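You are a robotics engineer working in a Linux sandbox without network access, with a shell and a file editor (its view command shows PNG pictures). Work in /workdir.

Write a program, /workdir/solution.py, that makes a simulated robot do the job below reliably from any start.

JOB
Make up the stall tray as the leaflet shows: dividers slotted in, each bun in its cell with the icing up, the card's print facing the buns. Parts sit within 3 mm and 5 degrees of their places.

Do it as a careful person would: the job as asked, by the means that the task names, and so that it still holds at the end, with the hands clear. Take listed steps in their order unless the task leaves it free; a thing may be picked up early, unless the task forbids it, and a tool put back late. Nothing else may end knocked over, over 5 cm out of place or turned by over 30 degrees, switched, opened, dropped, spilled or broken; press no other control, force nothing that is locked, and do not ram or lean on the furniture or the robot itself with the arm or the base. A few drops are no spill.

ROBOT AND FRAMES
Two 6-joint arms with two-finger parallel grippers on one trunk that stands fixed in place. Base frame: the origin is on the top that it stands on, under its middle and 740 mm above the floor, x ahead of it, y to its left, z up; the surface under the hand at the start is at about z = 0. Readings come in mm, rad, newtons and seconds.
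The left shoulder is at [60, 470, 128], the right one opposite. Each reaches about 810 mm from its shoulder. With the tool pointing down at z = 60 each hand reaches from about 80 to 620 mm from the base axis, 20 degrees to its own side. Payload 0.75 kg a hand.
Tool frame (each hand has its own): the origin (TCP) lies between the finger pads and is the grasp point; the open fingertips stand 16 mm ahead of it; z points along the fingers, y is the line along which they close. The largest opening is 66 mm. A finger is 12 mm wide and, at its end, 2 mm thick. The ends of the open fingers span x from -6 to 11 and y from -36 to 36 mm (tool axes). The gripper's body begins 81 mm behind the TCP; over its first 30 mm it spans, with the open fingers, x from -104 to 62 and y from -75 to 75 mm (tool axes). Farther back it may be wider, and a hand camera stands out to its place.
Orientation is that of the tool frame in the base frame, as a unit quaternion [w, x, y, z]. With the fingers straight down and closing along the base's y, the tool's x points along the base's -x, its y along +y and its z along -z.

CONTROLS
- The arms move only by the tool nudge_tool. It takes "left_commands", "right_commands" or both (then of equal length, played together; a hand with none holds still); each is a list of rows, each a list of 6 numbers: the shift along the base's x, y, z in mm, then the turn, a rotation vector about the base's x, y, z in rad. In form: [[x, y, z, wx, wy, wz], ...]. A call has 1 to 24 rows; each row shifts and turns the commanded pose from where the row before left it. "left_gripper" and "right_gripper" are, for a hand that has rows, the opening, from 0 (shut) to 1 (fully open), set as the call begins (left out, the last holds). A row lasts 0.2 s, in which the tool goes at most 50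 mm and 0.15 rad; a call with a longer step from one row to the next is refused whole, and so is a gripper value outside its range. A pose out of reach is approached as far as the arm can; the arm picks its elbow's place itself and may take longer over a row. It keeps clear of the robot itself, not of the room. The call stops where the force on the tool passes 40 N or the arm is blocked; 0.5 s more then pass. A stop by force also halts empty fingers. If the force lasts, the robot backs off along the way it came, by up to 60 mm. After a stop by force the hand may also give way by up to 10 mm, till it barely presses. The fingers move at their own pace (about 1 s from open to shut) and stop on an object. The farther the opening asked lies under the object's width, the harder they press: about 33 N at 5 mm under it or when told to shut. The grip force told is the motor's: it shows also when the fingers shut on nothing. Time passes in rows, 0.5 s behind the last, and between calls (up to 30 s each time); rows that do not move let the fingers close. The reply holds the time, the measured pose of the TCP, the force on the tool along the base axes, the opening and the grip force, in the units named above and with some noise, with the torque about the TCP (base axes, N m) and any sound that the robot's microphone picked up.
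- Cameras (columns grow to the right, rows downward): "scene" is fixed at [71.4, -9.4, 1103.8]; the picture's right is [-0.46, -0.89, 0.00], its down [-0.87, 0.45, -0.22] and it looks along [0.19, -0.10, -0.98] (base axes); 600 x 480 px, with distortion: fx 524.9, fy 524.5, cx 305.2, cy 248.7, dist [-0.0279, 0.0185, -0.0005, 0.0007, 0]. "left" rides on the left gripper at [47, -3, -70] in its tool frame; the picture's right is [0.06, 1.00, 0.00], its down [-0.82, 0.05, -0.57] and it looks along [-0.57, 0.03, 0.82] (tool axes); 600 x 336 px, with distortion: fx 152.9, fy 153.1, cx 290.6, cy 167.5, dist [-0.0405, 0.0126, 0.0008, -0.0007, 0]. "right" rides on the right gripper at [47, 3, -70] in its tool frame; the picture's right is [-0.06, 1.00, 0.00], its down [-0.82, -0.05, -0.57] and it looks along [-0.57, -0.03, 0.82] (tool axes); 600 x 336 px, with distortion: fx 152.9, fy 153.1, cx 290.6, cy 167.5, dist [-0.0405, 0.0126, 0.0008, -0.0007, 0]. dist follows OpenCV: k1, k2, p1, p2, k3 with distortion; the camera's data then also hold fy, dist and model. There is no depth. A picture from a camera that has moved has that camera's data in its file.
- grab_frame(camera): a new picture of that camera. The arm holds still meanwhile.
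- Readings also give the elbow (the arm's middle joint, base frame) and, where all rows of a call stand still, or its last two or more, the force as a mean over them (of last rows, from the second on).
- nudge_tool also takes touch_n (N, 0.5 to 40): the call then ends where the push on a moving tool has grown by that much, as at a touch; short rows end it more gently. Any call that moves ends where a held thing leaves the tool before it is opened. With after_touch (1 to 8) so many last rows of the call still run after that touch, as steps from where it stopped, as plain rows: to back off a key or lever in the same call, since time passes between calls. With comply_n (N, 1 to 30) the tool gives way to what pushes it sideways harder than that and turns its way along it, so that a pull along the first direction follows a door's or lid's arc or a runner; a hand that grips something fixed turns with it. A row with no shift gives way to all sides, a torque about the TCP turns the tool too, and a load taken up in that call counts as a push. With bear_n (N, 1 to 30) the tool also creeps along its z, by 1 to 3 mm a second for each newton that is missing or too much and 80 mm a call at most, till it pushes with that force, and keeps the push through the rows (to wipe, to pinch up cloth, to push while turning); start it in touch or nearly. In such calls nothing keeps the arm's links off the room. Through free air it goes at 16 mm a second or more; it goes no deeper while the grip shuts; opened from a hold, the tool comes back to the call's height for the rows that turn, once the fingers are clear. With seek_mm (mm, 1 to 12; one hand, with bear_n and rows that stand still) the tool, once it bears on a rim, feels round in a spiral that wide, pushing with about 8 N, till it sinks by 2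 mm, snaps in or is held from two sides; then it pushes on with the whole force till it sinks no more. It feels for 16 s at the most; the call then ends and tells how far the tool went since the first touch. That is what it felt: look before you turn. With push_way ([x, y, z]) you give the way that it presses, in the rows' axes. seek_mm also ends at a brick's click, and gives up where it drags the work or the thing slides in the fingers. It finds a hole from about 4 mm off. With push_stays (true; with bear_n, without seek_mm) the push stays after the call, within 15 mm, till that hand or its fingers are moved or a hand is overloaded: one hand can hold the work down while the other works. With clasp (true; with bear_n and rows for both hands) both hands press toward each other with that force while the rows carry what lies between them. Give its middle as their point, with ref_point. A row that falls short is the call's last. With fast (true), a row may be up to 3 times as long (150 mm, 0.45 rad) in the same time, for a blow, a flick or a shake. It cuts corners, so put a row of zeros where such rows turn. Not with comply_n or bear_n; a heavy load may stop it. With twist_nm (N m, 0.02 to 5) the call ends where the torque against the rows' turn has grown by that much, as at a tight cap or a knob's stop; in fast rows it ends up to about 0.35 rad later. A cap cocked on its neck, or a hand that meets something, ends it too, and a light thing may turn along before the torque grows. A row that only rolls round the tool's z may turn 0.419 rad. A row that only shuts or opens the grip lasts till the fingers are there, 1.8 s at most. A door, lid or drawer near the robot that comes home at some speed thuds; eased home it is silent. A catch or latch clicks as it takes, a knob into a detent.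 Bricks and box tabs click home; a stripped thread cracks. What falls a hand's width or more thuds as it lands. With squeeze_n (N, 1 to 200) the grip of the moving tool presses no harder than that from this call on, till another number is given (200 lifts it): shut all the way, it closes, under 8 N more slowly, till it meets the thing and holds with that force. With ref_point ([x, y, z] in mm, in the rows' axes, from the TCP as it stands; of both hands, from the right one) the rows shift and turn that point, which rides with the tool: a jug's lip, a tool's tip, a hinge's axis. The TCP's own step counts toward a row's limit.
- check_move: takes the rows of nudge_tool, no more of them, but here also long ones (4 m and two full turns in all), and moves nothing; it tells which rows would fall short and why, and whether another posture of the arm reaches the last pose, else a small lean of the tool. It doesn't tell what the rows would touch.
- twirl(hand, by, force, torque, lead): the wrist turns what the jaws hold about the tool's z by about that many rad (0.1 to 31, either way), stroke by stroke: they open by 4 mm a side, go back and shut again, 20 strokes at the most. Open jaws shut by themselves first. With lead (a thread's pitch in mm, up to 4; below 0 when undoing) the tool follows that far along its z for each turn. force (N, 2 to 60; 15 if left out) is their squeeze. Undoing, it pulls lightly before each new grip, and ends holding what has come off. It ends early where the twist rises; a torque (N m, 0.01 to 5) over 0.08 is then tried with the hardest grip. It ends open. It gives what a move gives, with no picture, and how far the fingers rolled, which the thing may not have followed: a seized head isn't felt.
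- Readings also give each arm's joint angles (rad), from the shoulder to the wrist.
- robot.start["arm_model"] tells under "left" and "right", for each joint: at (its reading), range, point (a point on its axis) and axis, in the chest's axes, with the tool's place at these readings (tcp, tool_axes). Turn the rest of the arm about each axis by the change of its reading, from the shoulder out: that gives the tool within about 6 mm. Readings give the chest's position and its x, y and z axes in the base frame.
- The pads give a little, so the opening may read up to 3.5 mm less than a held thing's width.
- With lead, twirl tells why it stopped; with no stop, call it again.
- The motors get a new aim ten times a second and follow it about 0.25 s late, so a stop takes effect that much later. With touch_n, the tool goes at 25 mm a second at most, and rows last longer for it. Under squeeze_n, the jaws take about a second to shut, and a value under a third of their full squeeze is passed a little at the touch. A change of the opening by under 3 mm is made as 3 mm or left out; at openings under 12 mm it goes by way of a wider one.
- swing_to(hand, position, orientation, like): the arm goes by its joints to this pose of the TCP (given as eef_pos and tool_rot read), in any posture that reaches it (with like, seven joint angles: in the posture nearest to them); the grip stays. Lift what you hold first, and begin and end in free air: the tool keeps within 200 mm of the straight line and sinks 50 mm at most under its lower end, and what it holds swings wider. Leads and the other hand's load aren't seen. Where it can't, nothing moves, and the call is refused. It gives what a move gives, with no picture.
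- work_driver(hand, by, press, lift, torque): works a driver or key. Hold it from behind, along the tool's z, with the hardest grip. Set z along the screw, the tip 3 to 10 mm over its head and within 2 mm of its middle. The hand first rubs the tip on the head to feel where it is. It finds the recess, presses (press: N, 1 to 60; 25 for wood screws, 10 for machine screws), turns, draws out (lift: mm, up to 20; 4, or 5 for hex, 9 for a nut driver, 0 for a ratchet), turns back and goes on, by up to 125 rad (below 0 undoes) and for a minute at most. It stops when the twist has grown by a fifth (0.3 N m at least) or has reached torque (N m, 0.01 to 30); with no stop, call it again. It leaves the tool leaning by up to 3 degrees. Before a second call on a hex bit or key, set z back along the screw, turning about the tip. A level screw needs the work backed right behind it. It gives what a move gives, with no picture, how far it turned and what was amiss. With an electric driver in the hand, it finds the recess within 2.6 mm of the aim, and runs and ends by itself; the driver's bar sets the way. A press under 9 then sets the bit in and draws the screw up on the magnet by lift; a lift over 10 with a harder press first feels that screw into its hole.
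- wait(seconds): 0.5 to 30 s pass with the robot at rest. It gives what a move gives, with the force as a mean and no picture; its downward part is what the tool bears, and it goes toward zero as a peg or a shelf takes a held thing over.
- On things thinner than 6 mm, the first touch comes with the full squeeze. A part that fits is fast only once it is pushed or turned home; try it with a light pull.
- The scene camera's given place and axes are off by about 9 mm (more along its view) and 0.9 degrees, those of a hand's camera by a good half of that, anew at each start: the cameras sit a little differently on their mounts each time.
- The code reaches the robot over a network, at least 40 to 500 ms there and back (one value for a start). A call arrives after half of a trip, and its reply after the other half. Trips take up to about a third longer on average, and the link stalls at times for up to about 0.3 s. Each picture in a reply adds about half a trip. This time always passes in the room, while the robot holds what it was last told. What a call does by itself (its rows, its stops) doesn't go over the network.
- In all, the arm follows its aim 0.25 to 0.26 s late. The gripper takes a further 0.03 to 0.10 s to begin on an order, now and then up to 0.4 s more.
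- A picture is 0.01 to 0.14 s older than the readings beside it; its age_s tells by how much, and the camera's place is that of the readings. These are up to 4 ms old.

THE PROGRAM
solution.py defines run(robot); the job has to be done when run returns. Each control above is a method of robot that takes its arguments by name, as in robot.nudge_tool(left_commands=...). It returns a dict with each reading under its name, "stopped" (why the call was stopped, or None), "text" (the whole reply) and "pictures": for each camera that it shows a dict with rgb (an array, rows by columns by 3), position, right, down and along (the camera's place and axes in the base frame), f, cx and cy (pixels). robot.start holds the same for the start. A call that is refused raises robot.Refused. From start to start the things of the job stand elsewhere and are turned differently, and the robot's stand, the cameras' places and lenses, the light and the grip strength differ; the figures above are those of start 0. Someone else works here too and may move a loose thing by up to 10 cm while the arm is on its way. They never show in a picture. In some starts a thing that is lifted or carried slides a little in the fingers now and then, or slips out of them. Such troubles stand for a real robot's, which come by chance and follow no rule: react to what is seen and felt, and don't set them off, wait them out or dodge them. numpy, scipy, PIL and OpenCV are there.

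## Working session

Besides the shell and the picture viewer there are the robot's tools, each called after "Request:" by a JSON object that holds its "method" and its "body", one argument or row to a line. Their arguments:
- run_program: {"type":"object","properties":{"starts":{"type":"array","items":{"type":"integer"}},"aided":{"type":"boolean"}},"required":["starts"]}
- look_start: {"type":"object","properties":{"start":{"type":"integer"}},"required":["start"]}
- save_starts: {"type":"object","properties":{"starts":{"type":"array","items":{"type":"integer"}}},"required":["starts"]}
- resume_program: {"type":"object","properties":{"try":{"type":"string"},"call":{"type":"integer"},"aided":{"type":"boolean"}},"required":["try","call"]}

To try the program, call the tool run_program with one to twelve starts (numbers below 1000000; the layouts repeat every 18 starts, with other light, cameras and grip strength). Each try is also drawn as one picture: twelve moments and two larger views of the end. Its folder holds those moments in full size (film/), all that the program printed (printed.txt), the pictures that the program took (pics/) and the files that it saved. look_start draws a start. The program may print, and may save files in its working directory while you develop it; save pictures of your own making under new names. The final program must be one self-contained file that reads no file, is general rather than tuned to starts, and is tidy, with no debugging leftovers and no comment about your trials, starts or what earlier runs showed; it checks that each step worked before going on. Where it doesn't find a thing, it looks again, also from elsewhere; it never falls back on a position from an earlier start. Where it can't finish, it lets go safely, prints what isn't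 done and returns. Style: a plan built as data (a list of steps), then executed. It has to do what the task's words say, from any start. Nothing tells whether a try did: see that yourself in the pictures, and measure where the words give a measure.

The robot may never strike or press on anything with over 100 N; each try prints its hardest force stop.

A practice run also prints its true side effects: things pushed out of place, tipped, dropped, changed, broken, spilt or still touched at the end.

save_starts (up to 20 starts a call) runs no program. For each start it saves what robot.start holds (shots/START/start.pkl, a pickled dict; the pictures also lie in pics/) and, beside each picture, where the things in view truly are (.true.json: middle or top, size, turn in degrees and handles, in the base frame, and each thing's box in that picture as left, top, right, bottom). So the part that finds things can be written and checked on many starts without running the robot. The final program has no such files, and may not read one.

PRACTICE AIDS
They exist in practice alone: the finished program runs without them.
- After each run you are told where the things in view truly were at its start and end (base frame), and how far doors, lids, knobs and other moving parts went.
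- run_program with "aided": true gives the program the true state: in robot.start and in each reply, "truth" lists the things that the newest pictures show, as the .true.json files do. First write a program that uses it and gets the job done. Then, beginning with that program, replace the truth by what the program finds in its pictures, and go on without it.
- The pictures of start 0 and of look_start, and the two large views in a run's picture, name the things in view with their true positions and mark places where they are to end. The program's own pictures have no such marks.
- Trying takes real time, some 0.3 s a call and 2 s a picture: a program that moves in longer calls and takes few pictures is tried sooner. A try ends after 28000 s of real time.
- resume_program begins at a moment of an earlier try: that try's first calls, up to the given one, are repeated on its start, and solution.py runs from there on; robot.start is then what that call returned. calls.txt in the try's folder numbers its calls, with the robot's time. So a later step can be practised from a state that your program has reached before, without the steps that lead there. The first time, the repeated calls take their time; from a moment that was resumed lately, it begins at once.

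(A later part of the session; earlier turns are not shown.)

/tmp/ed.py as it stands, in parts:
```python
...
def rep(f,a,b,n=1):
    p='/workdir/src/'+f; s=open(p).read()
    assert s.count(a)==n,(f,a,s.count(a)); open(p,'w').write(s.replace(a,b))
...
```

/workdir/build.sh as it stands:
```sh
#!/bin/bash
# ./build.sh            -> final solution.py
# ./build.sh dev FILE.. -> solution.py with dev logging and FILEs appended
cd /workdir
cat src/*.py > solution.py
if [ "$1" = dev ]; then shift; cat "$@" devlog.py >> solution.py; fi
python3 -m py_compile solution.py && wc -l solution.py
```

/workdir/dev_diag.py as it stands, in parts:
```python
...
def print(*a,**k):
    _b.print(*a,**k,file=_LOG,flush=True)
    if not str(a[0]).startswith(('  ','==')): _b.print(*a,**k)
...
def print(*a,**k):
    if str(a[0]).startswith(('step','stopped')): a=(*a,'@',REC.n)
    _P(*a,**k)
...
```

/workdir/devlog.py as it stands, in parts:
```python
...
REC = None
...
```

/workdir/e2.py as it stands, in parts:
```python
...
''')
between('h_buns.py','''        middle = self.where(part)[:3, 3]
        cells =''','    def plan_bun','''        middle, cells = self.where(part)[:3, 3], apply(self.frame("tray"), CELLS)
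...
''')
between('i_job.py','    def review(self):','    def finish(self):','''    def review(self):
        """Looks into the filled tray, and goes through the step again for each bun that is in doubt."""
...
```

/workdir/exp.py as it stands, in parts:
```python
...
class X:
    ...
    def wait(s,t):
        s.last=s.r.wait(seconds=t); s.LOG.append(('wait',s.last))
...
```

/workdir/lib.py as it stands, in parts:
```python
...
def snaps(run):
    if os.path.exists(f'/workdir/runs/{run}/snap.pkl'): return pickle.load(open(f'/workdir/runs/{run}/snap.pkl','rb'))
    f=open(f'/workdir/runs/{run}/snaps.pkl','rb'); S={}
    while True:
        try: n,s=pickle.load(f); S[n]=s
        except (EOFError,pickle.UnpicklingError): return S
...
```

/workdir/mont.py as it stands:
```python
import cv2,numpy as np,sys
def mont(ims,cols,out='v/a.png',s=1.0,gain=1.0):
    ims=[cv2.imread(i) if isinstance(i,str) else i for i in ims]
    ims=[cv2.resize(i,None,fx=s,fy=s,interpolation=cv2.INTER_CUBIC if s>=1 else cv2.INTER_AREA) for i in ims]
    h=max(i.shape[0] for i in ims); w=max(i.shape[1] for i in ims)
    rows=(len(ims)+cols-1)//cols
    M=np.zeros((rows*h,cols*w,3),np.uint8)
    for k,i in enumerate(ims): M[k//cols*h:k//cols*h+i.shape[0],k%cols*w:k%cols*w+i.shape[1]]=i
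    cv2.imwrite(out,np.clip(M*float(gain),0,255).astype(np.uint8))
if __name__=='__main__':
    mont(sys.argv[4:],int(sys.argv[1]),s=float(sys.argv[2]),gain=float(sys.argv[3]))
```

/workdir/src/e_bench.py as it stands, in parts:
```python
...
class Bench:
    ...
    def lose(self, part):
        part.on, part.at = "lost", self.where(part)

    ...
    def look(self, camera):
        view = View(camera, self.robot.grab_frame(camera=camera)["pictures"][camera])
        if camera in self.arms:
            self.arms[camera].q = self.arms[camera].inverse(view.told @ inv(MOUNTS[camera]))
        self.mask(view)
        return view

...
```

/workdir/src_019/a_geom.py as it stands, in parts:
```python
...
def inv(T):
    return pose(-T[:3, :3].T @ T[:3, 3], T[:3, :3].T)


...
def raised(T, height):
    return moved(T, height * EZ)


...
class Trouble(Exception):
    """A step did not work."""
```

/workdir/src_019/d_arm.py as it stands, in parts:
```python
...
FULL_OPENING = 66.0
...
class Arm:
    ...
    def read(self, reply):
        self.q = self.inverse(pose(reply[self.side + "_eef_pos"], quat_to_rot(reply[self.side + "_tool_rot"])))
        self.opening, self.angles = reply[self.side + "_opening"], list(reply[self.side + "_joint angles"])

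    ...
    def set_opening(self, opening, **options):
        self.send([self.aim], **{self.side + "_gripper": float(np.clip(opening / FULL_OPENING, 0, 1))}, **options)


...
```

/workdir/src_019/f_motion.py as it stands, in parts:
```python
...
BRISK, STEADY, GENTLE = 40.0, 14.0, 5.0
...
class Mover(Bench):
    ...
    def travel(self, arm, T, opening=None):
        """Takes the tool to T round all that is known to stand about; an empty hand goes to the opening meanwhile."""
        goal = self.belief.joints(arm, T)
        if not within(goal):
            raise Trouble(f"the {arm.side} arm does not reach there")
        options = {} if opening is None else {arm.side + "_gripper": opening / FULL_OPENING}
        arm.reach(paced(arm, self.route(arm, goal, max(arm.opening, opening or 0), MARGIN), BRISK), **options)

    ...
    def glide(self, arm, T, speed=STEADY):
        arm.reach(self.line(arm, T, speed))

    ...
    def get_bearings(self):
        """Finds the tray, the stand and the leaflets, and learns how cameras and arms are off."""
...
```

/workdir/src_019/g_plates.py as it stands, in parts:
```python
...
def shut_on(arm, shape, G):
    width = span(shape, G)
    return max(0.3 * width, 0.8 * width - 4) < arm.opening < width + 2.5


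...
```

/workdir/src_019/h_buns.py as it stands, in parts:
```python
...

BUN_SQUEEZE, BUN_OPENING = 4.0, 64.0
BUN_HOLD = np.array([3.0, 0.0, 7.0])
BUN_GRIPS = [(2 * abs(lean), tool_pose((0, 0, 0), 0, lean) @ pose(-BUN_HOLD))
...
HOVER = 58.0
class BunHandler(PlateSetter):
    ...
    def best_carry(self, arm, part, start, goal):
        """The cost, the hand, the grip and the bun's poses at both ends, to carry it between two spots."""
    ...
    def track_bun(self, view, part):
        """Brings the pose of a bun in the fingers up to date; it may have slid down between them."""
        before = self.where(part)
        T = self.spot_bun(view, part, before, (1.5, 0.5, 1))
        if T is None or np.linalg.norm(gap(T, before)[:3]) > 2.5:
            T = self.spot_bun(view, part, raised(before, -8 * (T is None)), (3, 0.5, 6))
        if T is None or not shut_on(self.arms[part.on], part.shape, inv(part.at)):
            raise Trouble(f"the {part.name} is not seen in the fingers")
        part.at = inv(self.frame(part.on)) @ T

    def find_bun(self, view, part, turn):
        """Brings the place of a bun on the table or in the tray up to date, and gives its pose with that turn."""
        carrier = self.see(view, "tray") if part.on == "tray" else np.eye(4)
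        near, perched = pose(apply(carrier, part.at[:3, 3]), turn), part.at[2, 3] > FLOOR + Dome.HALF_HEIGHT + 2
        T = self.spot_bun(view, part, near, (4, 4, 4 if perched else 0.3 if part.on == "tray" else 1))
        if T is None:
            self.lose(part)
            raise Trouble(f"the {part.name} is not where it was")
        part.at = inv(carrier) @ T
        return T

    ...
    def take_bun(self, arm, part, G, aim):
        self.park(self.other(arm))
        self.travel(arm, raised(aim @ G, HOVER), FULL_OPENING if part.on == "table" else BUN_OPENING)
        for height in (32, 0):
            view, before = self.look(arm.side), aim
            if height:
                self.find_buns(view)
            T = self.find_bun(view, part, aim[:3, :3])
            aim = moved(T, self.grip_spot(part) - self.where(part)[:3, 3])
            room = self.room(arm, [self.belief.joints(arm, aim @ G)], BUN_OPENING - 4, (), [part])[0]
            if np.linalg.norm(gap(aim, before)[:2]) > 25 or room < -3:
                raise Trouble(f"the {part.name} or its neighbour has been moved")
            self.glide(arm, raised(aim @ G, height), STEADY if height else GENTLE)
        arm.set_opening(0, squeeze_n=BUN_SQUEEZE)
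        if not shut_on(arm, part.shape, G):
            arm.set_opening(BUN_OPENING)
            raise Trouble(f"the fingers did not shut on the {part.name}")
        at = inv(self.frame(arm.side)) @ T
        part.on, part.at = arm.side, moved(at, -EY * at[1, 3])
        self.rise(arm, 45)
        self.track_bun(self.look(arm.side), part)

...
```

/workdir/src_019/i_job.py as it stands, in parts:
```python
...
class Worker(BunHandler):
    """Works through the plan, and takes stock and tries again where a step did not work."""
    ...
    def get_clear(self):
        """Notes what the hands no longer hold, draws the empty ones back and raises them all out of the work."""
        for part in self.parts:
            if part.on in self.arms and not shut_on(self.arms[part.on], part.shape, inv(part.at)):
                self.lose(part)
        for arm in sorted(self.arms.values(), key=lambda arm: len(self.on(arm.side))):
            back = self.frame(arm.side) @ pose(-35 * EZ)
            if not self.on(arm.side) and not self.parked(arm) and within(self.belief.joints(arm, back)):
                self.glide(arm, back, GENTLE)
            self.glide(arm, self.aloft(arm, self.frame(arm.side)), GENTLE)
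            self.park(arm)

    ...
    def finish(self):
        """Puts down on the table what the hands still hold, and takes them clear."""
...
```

```bash
cd /workdir && cat > dev_dent.py <<'E'

def run(robot):
    w=Worker(robot); w.get_bearings(); arm=w.arms['right']
    def over(name):
        part=min((p for p in w.parts if p.name==name and p.on=='table'),key=lambda p:np.linalg.norm(p.at[:2,3]-(300,-330)))
        spot=part.at[:3,3].copy(); _,_,G,aim,there=w.best_carry(arm,part,spot,spot)
        w.travel(arm, raised(aim @ G, HOVER), FULL_OPENING)
        for height in (32, 0):
            aim = w.find_bun(w.look(arm.side), part, aim[:3, :3]); w.glide(arm, raised(aim @ G, height), STEADY if height else GENTLE)
    def rd(): return '%.1f/%.1f'%(arm.opening,REC.last['right_gripper_force'])
    over('vanilla bun'); w.look('right')
    for name,steps in (('s2',[(0,2)]),('s2.5',[(0,2.5)]),('s3',[(0,3)]),('53,s3.5',[(53,3.5),(0,3.5)]),('57,s3',[(57,3),(0,3)]),('p49.5',[(49.5,4)]),('s4',[(0,4)])):
        o=[]
        for k in range(5):
            for op,f in steps: arm.set_opening(op,squeeze_n=f)
            a=rd(); arm.read(robot.wait(seconds=1.5)); o.append(a+'>'+rd()); arm.set_opening(64)
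        print(name,*o)
    w.look('right'); print('pic',REC.n)
    for f in (8,15,200):
        arm.set_opening(0,squeeze_n=f); arm.read(robot.wait(seconds=3)); a=rd(); w.look('right'); arm.set_opening(64); robot.wait(seconds=3); w.look('right'); n=REC.n
        arm.set_opening(0,squeeze_n=3); arm.read(robot.wait(seconds=1.5)); print(f,a,'pic',n,'then',rd()); arm.set_opening(64)
    w.finish()
E
./build.sh dev dev_dent.py
```

```text
2196 solution.py
```

Request:
{"method": "run_program", "body": {
  "starts": [45,44,22,42],
  "aided": true
}}

```text
start 45: the program crashed; ended at 123 s after 64 calls; force stops 0; side effects: bt white1 is still touched; picture: runs/021_start45/film.png
truly, at the start (base frame, mm): wooden stall tray middle [367.0, -43.0, 14.0], turned -82.0 degrees; long divider middle [417.0, 325.0, 17.0], turned -15.0 degrees; short divider middle [339.0, 305.0, 17.0], turned -15.0 degrees; short divider middle [328.0, 266.0, 17.0], turned -15.0 degrees; short divider middle [318.0, 228.0, 17.0], turned -15.0 degrees; stall card middle [483.0, 224.0, 41.0], turned -15.0 degrees; strawberry bun middle [282.0, -486.0, 19.0], turned -164.0 degrees; vanilla bun middle [402.0, -267.0, 19.0], turned -51.0 degrees; pandan bun middle [76.0, -161.0, 19.0], turned 51.0 degrees; chocolate bun middle [133.0, -43.0, 19.0], turned 53.0 degrees; pandan bun middle [526.0, -377.0, 19.0], turned -117.0 degrees; chocolate bun middle [181.0, -218.0, 19.0], turned 141.0 degrees; strawberry bun middle [386.0, -422.0, 19.0], turned -69.0 degrees; vanilla bun middle [281.0, -269.0, 19.0], turned 87.0 degrees; leaflet middle [595.0, -88.0, 133.0], turned -91.0 degrees; divider stand middle [401.0, 267.0, 12.0], turned -105.0 degrees
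truly, at the end (base frame, mm): wooden stall tray middle [367.0, -43.0, 14.0], turned -82.0 degrees; long divider middle [417.0, 325.0, 17.0], turned -15.0 degrees; short divider middle [339.0, 305.0, 17.0], turned -15.0 degrees; short divider middle [328.0, 266.0, 17.0], turned -15.0 degrees; short divider middle [318.0, 228.0, 17.0], turned -15.0 degrees; stall card middle [483.0, 224.0, 41.0], turned -15.0 degrees; vanilla bun middle [402.0, -267.0, 19.0], turned -51.0 degrees; pandan bun middle [76.0, -161.0, 19.0], turned 51.0 degrees; chocolate bun middle [133.0, -43.0, 19.0], turned 53.0 degrees; pandan bun middle [526.0, -377.0, 19.0], turned -117.0 degrees; chocolate bun middle [181.0, -218.0, 19.0], turned 141.0 degrees; strawberry bun middle [386.0, -422.0, 19.0], turned -69.0 degrees; vanilla bun middle [281.0, -269.0, 19.0], turned 90.0 degrees; piston middle [325.0, 475.0, 44.0], turned -90.0 degrees; rod guide middle [250.0, 470.0, 8.0], turned -90.0 degrees; piston middle [325.0, 540.0, 44.0], turned -90.0 degrees
s2 52.5/1.2>51.8/1.1 51.8/2.2>51.8/1.7 51.8/6.3>50.7/2.2 50.3/1.7>50.7/2.1 52.2/7.4>46.6/3.3
s2.5 52.2/1.6>49.2/3.2 52.2/1.7>47.4/11.7 52.2/2.0>48.8/4.2 50.3/7.2>48.8/4.4 52.2/1.0>52.2/1.8
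s3 48.8/9.7>49.2/3.6 50.0/12.4>48.8/3.6 49.6/10.0>49.6/3.4 52.5/1.8>48.8/4.3 52.5/3.4>51.8/1.6
  !! call 63 stopped in row 1 (right hand): the held thing left the tool; the commanded pose is now the measured one ["right joints allow a turn about the tool's z of: [2.793, -3.142]", 'stopped in row 1 (right hand): the held thing left the tool; the commanded pose is now the measured one']
  !! call 64 stopped (right hand): the held thing left the tool; the commanded pose is now the measured one ['stopped (right hand): the held thing left the tool; the commanded pose is now the measured one']
calls 64 robot time 123.0 real 148 cpu 14
Traceback (most recent call last):
  File "solution.py", line 2195, in run
    try: _run(REC)
         ~~~~^^^^^
  File "solution.py", line 2161, in run
    for op,f in steps: arm.set_opening(op,squeeze_n=f)
                       ~~~~~~~~~~~~~~~^^^^^^^^^^^^^^^^
  File "solution.py", line 804, in set_opening
    self.send([self.aim], **{self.side + "_gripper": float(np.clip(opening / FULL_OPENING, 0, 1))}, **options)
    ~~~~~~~~~^^^^^^^^^^^^^^^^^^^^^^^^^^^^^^^^^^^^^^^^^^^^^^^^^^^^^^^^^^^^^^^^^^^^^^^^^^^^^^^^^^^^^^^^^^^^^^^^^
  File "solution.py", line 786, in send
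    raise Trouble(f"the {self.side} arm was stopped: {reason}")
<run_path>.Trouble: the right arm was stopped: stopped in row 1 (right hand): the held thing left the tool; the commanded pose is now the measured one

start 44: the program ran to its end; ended at 270 s after 164 calls; force stops 0; side effects: bt white1 broken; picture: runs/021_start44/film.png
truly, at the start (base frame, mm): wooden stall tray middle [378.0, -19.0, 14.0], turned -93.0 degrees; long divider middle [269.0, 303.0, 17.0], turned 3.0 degrees; short divider middle [201.0, 259.0, 17.0], turned 3.0 degrees; short divider middle [203.0, 219.0, 17.0], turned 3.0 degrees; short divider middle [205.0, 179.0, 17.0], turned 3.0 degrees; stall card middle [363.0, 228.0, 41.0], turned 3.0 degrees; strawberry bun middle [369.0, -514.0, 19.0], turned 150.0 degrees; vanilla bun middle [131.0, -248.0, 19.0], turned -10.0 degrees; pandan bun middle [195.0, -160.0, 19.0], turned -8.0 degrees; chocolate bun middle [173.0, -31.0, 19.0], turned 170.0 degrees; pandan bun middle [519.0, -312.0, 19.0], turned 80.0 degrees; chocolate bun middle [268.0, -300.0, 19.0], turned 156.0 degrees; strawberry bun middle [245.0, -405.0, 19.0], turned 131.0 degrees; vanilla bun middle [372.0, -253.0, 19.0], turned -27.0 degrees; leaflet middle [589.0, -30.0, 133.0], turned -90.0 degrees; divider stand middle [272.0, 243.0, 12.0], turned -87.0 degrees
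truly, at the end (base frame, mm): wooden stall tray middle [378.0, -19.0, 14.0], turned -93.0 degrees; long divider middle [269.0, 303.0, 17.0], turned 3.0 degrees; short divider middle [201.0, 259.0, 17.0], turned 3.0 degrees; short divider middle [203.0, 219.0, 17.0], turned 3.0 degrees; short divider middle [205.0, 179.0, 17.0], turned 3.0 degrees; stall card middle [363.0, 228.0, 41.0], turned 3.0 degrees; strawberry bun middle [369.0, -514.0, 19.0], turned 150.0 degrees; vanilla bun middle [131.0, -248.0, 19.0], turned -10.0 degrees; pandan bun middle [195.0, -160.0, 19.0], turned -8.0 degrees; chocolate bun middle [173.0, -31.0, 19.0], turned 170.0 degrees; pandan bun middle [519.0, -312.0, 19.0], turned 80.0 degrees; chocolate bun middle [268.0, -300.0, 19.0], turned 156.0 degrees; strawberry bun middle [245.0, -405.0, 19.0], turned 131.0 degrees; vanilla bun middle [373.0, -252.0, 19.0], turned -26.0 degrees; piston middle [325.0, 525.0, 44.0], turned -90.0 degrees; rod guide middle [250.0, 520.0, 8.0], turned -90.0 degrees
s2 52.5/6.2>50.8/1.7 52.8/7.5>50.8/2.3 50.5/8.5>48.2/4.6 52.5/6.1>51.2/1.7 52.8/7.8>50.8/1.9
s2.5 52.1/6.5>50.8/1.7 52.5/7.1>50.8/2.4 52.1/6.2>50.8/2.0 52.5/7.4>50.8/2.4 52.8/8.6>50.8/2.1
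s3 51.8/5.0>50.8/2.4 52.1/4.7>50.8/2.7 51.8/4.8>50.8/2.3 51.8/5.1>50.8/1.9 52.1/5.3>50.8/1.8
53,s3.5 47.9/10.0>48.2/4.5 47.2/7.1>47.9/4.1 50.8/2.7>50.8/1.7 50.8/2.1>50.8/2.1 47.5/2.6>47.9/4.5
57,s3 52.1/7.8>48.5/4.1 52.1/7.4>50.5/2.4 52.1/6.8>50.5/2.4 49.8/9.5>49.5/3.7 52.1/6.7>50.5/2.5
p49.5 49.5/5.1>49.8/2.8 50.8/8.3>50.2/2.3 50.2/6.5>49.8/2.1 50.5/8.3>50.2/2.0 50.8/6.7>50.5/1.9
s4 50.8/7.7>44.6/12.1 51.2/8.5>50.2/2.5 50.5/7.7>47.5/4.8 50.8/8.2>48.8/3.5 50.2/6.4>46.9/5.1
pic 133
8 46.9/4.9 pic 139 then 48.2/3.9
15 39.9/13.2 pic 148 then 43.9/5.6
200 23.4/29.8 pic 157 then 28.7/2.9
calls 164 robot time 269.5 real 304 cpu 15

start 22: the program ran to its end; ended at 284 s after 164 calls; force stops 0; side effects: bt white0 broken; picture: runs/021_start22/film.png
truly, at the start (base frame, mm): wooden stall tray middle [387.0, 62.0, 14.0], turned -87.0 degrees; long divider middle [362.0, 403.0, 17.0], turned 0.0 degrees; short divider middle [292.0, 363.0, 17.0], turned 0.0 degrees; short divider middle [292.0, 323.0, 17.0], turned 0.0 degrees; short divider middle [292.0, 283.0, 17.0], turned 0.0 degrees; stall card middle [452.0, 324.0, 41.0], turned 0.0 degrees; strawberry bun middle [332.0, -322.0, 19.0], turned -174.0 degrees; vanilla bun middle [490.0, -357.0, 19.0], turned -100.0 degrees; pandan bun middle [628.0, -274.0, 19.0], turned -59.0 degrees; chocolate bun middle [282.0, -200.0, 19.0], turned -95.0 degrees; pandan bun middle [139.0, -319.0, 19.0], turned -53.0 degrees; chocolate bun middle [219.0, 12.0, 19.0], turned 121.0 degrees; strawberry bun middle [370.0, -202.0, 19.0], turned 178.0 degrees; vanilla bun middle [496.0, -270.0, 19.0], turned 99.0 degrees; leaflet middle [620.0, 21.0, 133.0], turned -86.0 degrees; divider stand middle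 [362.0, 343.0, 12.0], turned -90.0 degrees
truly, at the end (base frame, mm): wooden stall tray middle [387.0, 62.0, 14.0], turned -87.0 degrees; long divider middle [362.0, 403.0, 17.0], turned 0.0 degrees; short divider middle [292.0, 363.0, 17.0], turned 0.0 degrees; short divider middle [292.0, 323.0, 17.0], turned 0.0 degrees; short divider middle [292.0, 283.0, 17.0], turned 0.0 degrees; stall card middle [452.0, 324.0, 41.0], turned 0.0 degrees; strawberry bun middle [332.0, -322.0, 19.0], turned -174.0 degrees; vanilla bun middle [491.0, -358.0, 19.0], turned -99.0 degrees; pandan bun middle [628.0, -274.0, 19.0], turned -59.0 degrees; chocolate bun middle [282.0, -200.0, 19.0], turned -95.0 degrees; pandan bun middle [139.0, -319.0, 19.0], turned -53.0 degrees; chocolate bun middle [219.0, 12.0, 19.0], turned 121.0 degrees; strawberry bun middle [370.0, -202.0, 19.0], turned 178.0 degrees; vanilla bun middle [496.0, -270.0, 19.0], turned 99.0 degrees; rod guide middle [300.0, 570.0, 8.0], turned -90.0 degrees; piston middle [375.0, 575.0, 44.0], turned -90.0 degrees
s2 53.8/0.9>50.2/2.9 53.1/4.9>51.5/2.2 53.8/5.9>50.6/2.4 51.5/0.1>51.2/2.1 51.5/5.7>49.6/3.4
s2.5 53.4/1.8>50.2/2.5 53.4/5.5>50.6/2.1 52.2/0.2>51.5/1.5 50.9/5.4>51.2/2.3 53.8/6.0>50.9/2.7
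s3 51.2/7.2>50.6/2.1 52.8/4.9>50.9/1.9 53.1/5.9>50.9/2.6 53.4/6.2>51.5/2.3 53.4/1.7>50.6/2.6
53,s3.5 51.5/1.8>51.5/1.8 51.5/2.2>51.5/2.2 51.8/1.7>51.8/1.9 51.5/1.8>51.5/1.6 50.6/2.7>50.6/2.4
57,s3 53.4/1.7>50.6/2.5 52.8/6.3>49.9/3.3 51.2/0.4>51.2/2.0 51.5/0.1>50.6/2.0 53.4/1.6>51.5/1.8
p49.5 51.8/2.8>50.6/2.2 51.8/3.1>50.6/2.2 51.8/2.9>50.9/2.4 53.1/2.8>50.6/2.6 51.8/2.3>50.6/2.6
s4 51.5/2.0>50.6/3.1 52.8/4.6>50.6/2.5 52.8/2.4>50.2/2.2 52.5/6.5>50.9/2.7 52.2/4.5>50.6/2.3
pic 133
8 46.7/6.2 pic 139 then 49.9/2.5
15 43.5/12.2 pic 148 then 50.2/2.7
200 35.8/18.3 pic 157 then 43.8/1.8
calls 164 robot time 283.6 real 317 cpu 16

start 42: the program crashed; ended at 127 s after 64 calls; force stops 0; side effects: bt white1 is still touched; picture: runs/021_start42/film.png
truly, at the start (base frame, mm): wooden stall tray middle [294.0, -130.0, 14.0], turned -167.0 degrees; long divider middle [391.0, 212.0, 17.0], turned 7.0 degrees; short divider middle [326.0, 164.0, 17.0], turned 7.0 degrees; short divider middle [331.0, 124.0, 17.0], turned 7.0 degrees; short divider middle [336.0, 85.0, 17.0], turned 7.0 degrees; stall card middle [490.0, 143.0, 41.0], turned 7.0 degrees; strawberry bun middle [446.0, -555.0, 19.0], turned 100.0 degrees; vanilla bun middle [325.0, -469.0, 19.0], turned 129.0 degrees; pandan bun middle [251.0, -340.0, 19.0], turned -150.0 degrees; chocolate bun middle [218.0, -456.0, 19.0], turned 129.0 degrees; pandan bun middle [160.0, -627.0, 19.0], turned 44.0 degrees; chocolate bun middle [274.0, -647.0, 19.0], turned -142.0 degrees; strawberry bun middle [449.0, -361.0, 19.0], turned -145.0 degrees; vanilla bun middle [635.0, -445.0, 19.0], turned -138.0 degrees; divider stand middle [398.0, 152.0, 12.0], turned -83.0 degrees; leaflet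 middle [641.0, -178.0, 133.0], turned -92.0 degrees
truly, at the end (base frame, mm): wooden stall tray middle [294.0, -130.0, 14.0], turned -167.0 degrees; long divider middle [391.0, 212.0, 17.0], turned 7.0 degrees; short divider middle [326.0, 164.0, 17.0], turned 7.0 degrees; short divider middle [331.0, 124.0, 17.0], turned 7.0 degrees; short divider middle [336.0, 85.0, 17.0], turned 7.0 degrees; stall card middle [490.0, 143.0, 41.0], turned 7.0 degrees; vanilla bun middle [325.0, -469.0, 19.0], turned 129.0 degrees; pandan bun middle [251.0, -340.0, 19.0], turned -150.0 degrees; chocolate bun middle [218.0, -456.0, 19.0], turned 129.0 degrees; pandan bun middle [160.0, -627.0, 19.0], turned 44.0 degrees; chocolate bun middle [274.0, -647.0, 19.0], turned -142.0 degrees; strawberry bun middle [449.0, -361.0, 19.0], turned -145.0 degrees; vanilla bun middle [634.0, -444.0, 19.0], turned -138.0 degrees; thumb nut middle [235.0, 455.0, 11.0], turned -90.0 degrees; leaflet middle [641.0, -178.0, 133.0], turned -92.0 degrees; thumb nut middle [235.0, 515.0, 11.0], turned -90.0 degrees
s2 51.1/8.1>49.0/3.1 52.8/1.4>50.8/2.3 52.8/1.7>50.4/2.1 53.2/1.4>49.3/2.9 53.2/6.7>48.6/3.7
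s2.5 50.4/1.0>49.7/3.5 52.5/5.9>49.3/3.4 52.8/1.1>49.3/2.9 53.5/1.8>49.7/2.9 52.8/7.0>51.4/1.7
s3 52.8/7.0>47.9/2.8 51.1/1.3>51.4/1.4 52.5/6.8>49.0/3.1 50.4/8.4>49.0/3.5 51.1/2.1>51.4/2.0
  !! call 63 stopped in row 1 (right hand): the held thing left the tool; the commanded pose is now the measured one ["right joints allow a turn about the tool's z of: [1.222, -4.712]", 'stopped in row 1 (right hand): the held thing left the tool; the commanded pose is now the measured one']
calls 64 robot time 126.8 real 153 cpu 14
Traceback (most recent call last):
  File "solution.py", line 2195, in run
    try: _run(REC)
         ~~~~^^^^^
  File "solution.py", line 2161, in run
    for op,f in steps: arm.set_opening(op,squeeze_n=f)
                       ~~~~~~~~~~~~~~~^^^^^^^^^^^^^^^^
  File "solution.py", line 804, in set_opening
    self.send([self.aim], **{self.side + "_gripper": float(np.clip(opening / FULL_OPENING, 0, 1))}, **options)
    ~~~~~~~~~^^^^^^^^^^^^^^^^^^^^^^^^^^^^^^^^^^^^^^^^^^^^^^^^^^^^^^^^^^^^^^^^^^^^^^^^^^^^^^^^^^^^^^^^^^^^^^^^^
  File "solution.py", line 786, in send
    raise Trouble(f"the {self.side} arm was stopped: {reason}")
<run_path>.Trouble: the right arm was stopped: stopped in row 1 (right hand): the held thing left the tool; the commanded pose is now the measured one
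```

```bash
cd /workdir && python3 - <<'E'
from ed import *
rep('h_buns.py','''BUN_SQUEEZE, BUN_OPENING = 4.0, 64.0
''','''# So as not to dent a bun, the fingers are limited both in their force and in how far they shut.
BUN_SQUEEZE, BUN_PINCH, BUN_OPENING = 4.0, 48.5, 64.0
''')
rep('h_buns.py','''        arm.set_opening(0, squeeze_n=BUN_SQUEEZE)
        if not shut_on(arm, part.shape, G):
            arm.set_opening(BUN_OPENING)
            raise Trouble(f"the fingers did not shut on the {part.name}")
''','''        arm.set_opening(BUN_PINCH, squeeze_n=BUN_SQUEEZE)
''')
rep('h_buns.py','''        if T is None or not shut_on(self.arms[part.on], part.shape, inv(part.at)):
''','''        if T is None:
''')
rep('i_job.py','''        """Notes what the hands no longer hold, draws the empty ones back and raises them all out of the work."""
        for part in self.parts:
            if part.on in self.arms and not shut_on(self.arms[part.on], part.shape, inv(part.at)):
                self.lose(part)
''','''        """Feels what the hands no longer hold, draws the empty ones back and raises them all out of the work."""
        for part in (part for part in self.parts if part.on in self.arms):
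            self.arms[part.on].set_opening(0)
            if not shut_on(self.arms[part.on], part.shape, inv(part.at)):
                self.lose(part)
''')
E
cat dev_drop.py; grep -n "step 1[0-3]\|step 9" runs/018_start28/diag.txt | head -30
```

```text
# ======== dev: lets go of things on purpose, to practise the recovery
_DR=dict(w=None,left=0,rng=None)
_send=Arm.send
def _dsend(s,aims,**o):
    w=_DR['w']; held=w.on(s.side) if w else []
    if held and _DR['left'] and len(aims)>8 and _sys._getframe(2).f_code.co_name=='reach' and not any(held[0].on==k and a is not s and a.opening<10 and not w.parked(a) for k,a in w.arms.items()) and _DR['rng'].random()<DROP_P:
        _DR['left']-=1; k=int(_DR['rng'].integers(4,len(aims))); _send(s,aims[:k],**o)
        z=w.where(held[0])[:3,3]; _send(s,[s.aim],**{s.side+'_gripper':min((s.opening+12)/66,1)}); _send(s,[s.aim],**{s.side+'_gripper':0.}); s.take_charge()
        REC.grab_frame(camera='scene'); t=[t for t in _things() if t['name']==held[0].name]; t=min(t,key=lambda t:np.linalg.norm(t['centre'][:2]-z[:2])) if t else None
        print('DROP',REC.n,held[0].name,'from',z.round(),'tray',apply(inv(w.frame('tray')),z).round(),'stand',apply(inv(w.frame('stand')),z).round(),'->',t and (t['centre'],t['yaw'],t['tilt']),'open',s.opening)
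        raise Trouble('let go on purpose')
    _send(s,aims,**o)
Arm.send=_dsend
_co=Worker.carry_out
def _dco(s,n):
    if _DR['rng'] is None: _DR['rng']=np.random.default_rng(int(abs(REC.start['right_eef_pos'][0])*10)+DROP_SEED)
    _DR['w']=s; _DR['left']=DROPS[n]
    try: _co(s,n)
    except Trouble as t:
        print('GAVE UP',t); _DR['left']=0; s.finish()
        if n<4: raise
Worker.carry_out=_dco
DROPS=[0]*5+[1]*8; DROP_P=.3; DROP_SEED=1
203:== step 9 chocolate bun table t 899.7 call 347
207:step 9: let go on purpose @ 358
239:== step 10 pandan bun table t 1088.0 call 428
243:step 10: let go on purpose @ 439
255:== step 11 chocolate bun table t 1167.7 call 463
260:step 11: let go on purpose @ 477
268:step 11: the chocolate bun is not where it was @ 494
273:step 11: the chocolate bun is not where it was @ 504
281:step 11: no grip takes the chocolate bun to its cell @ 514
283:step 11: no grip takes the chocolate bun to its cell @ 519
285:step 11: no grip takes the chocolate bun to its cell @ 522
287:step 11: no grip takes the chocolate bun to its cell @ 525
288:GAVE UP step 11 did not work
290:== step 12 strawberry bun table t 1390.5 call 528
291:step 12: no grip takes the strawberry bun to its cell @ 528
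293:step 12: no grip takes the strawberry bun to its cell @ 531
295:step 12: no grip takes the strawberry bun to its cell @ 534
297:step 12: no grip takes the strawberry bun to its cell @ 537
299:step 12: no grip takes the strawberry bun to its cell @ 540
301:step 12: no grip takes the strawberry bun to its cell @ 543
303:step 12: no grip takes the strawberry bun to its cell @ 546
304:GAVE UP step 12 did not work
306:== step 13 vanilla bun table t 1468.7 call 549
```

```bash
cd /workdir && sed -n 255,304p runs/018_start28/diag.txt | cut -c1-200; python3 - <<'E'
from lib import *
S=snaps('018_start28')
for n in (494,504,513,527):
    k=max(j for j in S if j<=n); s=S[k]
    print(k,s['cam'],s['caller'],[(a,o,T[:3,3].round()) for a,o,T,_ in s['parts'] if 'choc' in a],[(t['centre'],t['tilt']) for t in s['truth'] if 'choc' in t['name']])
print(sorted(j for j in S if 476<j<530))
E
```

```text
== step 11 chocolate bun table t 1167.7 call 463
     466 spot chocolate bun table [ 0.08 -0.12 -0.46]
     468 spot chocolate bun table [-0.23 -0.01 -0.35]
     472 took right open 47.2 at [ 6.33 -0.33  8.36] F 4.2
DROP 477 chocolate bun from [ 368. -115.   85.] tray [-20. -30.  85.] stand [ -45. -297.   85.] -> ([357.0, -90.0, 33.0], 7.0, 88) open 0.0
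step 11: let go on purpose @ 477
     484 spot chocolate bun None
     486 spot chocolate bun None
     488 spot chocolate bun None
     492 spot chocolate bun lost [0.69 8.35 7.07]
     492 spot chocolate bun lost [4.21 6.86 6.14]
  == 492 stock chocolate bun tray [ 337.21 -195.14   45.  ]
     494 spot chocolate bun None
step 11: the chocolate bun is not where it was @ 494
     501 spot chocolate bun lost [2.42 0.41 3.49]
     501 spot chocolate bun None
  == 501 stock chocolate bun tray [ 368.42 -180.59   25.  ]
     504 spot chocolate bun None
step 11: the chocolate bun is not where it was @ 504
     512 spot chocolate bun None
     512 spot chocolate bun None
     512 spot chocolate bun None
     514 spot chocolate bun lost [-8.22  2.58 -1.62]
     514 spot chocolate bun None
     514 spot chocolate bun None
  == 514 stock chocolate bun tray [ 357.78 -175.42   25.  ]
step 11: no grip takes the chocolate bun to its cell @ 514
  == 519 stock chocolate bun tray [ 357.78 -175.42   25.  ]
step 11: no grip takes the chocolate bun to its cell @ 519
  == 522 stock chocolate bun tray [ 357.78 -175.42   25.  ]
step 11: no grip takes the chocolate bun to its cell @ 522
  == 525 stock chocolate bun tray [ 357.78 -175.42   25.  ]
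step 11: no grip takes the chocolate bun to its cell @ 525
GAVE UP step 11 did not work
JUDGE False lo0.1 sh0.6 sh1.0/1 sh0.6 ca0.2 st0.7 va1.3 pa0.7 ch0.2 pa0.8 ch14.2/88 st160.5 va160.1
== step 12 strawberry bun table t 1390.5 call 528
step 12: no grip takes the strawberry bun to its cell @ 528
  == 531 stock strawberry bun table [ 561.01 -563.39   19.  ]
step 12: no grip takes the strawberry bun to its cell @ 531
  == 534 stock strawberry bun table [ 560.79 -563.2    19.  ]
step 12: no grip takes the strawberry bun to its cell @ 534
  == 537 stock strawberry bun table [ 560.88 -563.21   19.  ]
step 12: no grip takes the strawberry bun to its cell @ 537
  == 540 stock strawberry bun table [ 561.16 -562.77   19.  ]
step 12: no grip takes the strawberry bun to its cell @ 540
  == 543 stock strawberry bun table [ 560.55 -563.14   19.  ]
step 12: no grip takes the strawberry bun to its cell @ 543
  == 546 stock strawberry bun table [ 560.21 -562.8    19.  ]
step 12: no grip takes the strawberry bun to its cell @ 546
GAVE UP step 12 did not work
494 right take_bun [('chocolate bun', 'tray', array([ 56., -70.,  45.])), ('chocolate bun', 'tray', array([109.,  36.,  25.]))] [([448.0, -236.0, 25.0], 0), ([357.0, -90.0, 33.0], 88)]
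504 right take_bun [('chocolate bun', 'tray', array([ 45., -37.,  25.])), ('chocolate bun', 'tray', array([109.,  36.,  25.]))] [([448.0, -236.0, 25.0], 0), ([357.0, -90.0, 33.0], 88)]
512 right overlook [('chocolate bun', 'lost', array([ 368., -181.,   25.])), ('chocolate bun', 'tray', array([109.,  36.,  25.]))] [([448.0, -236.0, 25.0], 0), ([357.0, -90.0, 33.0], 88)]
525 scene survey [('chocolate bun', 'tray', array([ 39., -47.,  25.])), ('chocolate bun', 'tray', array([109.,  36.,  25.]))] [([448.0, -236.0, 25.0], 0), ([357.0, -90.0, 33.0], 88)]
[482, 484, 486, 488, 490, 492, 494, 499, 501, 504, 510, 512, 514, 519, 522, 525]
```

```bash
cd /workdir && grep -h "bun slid" runs/01[4789]*/diag.txt | head -20; grep -c "took" runs/019*/diag.txt; ./build.sh dev dev_diag.py
```

```text
     221 bun slid [-2.57 -2.93  5.3 ]
     158 bun slid [ 0.74  0.24 -6.45]
     365 bun slid [-0.24 -0.62 -8.18]
     684 bun slid [  0.7    0.8  -13.34]
     436 bun slid [0.08 0.13 4.99]
runs/019_start22/diag.txt:19
runs/019_start32/diag.txt:18
runs/019_start36/diag.txt:16
runs/019_start42/diag.txt:13
runs/019_start44/diag.txt:18
runs/019_start45/diag.txt:15
runs/019_start46/diag.txt:16
runs/019_start53/diag.txt:22
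2257 solution.py
```

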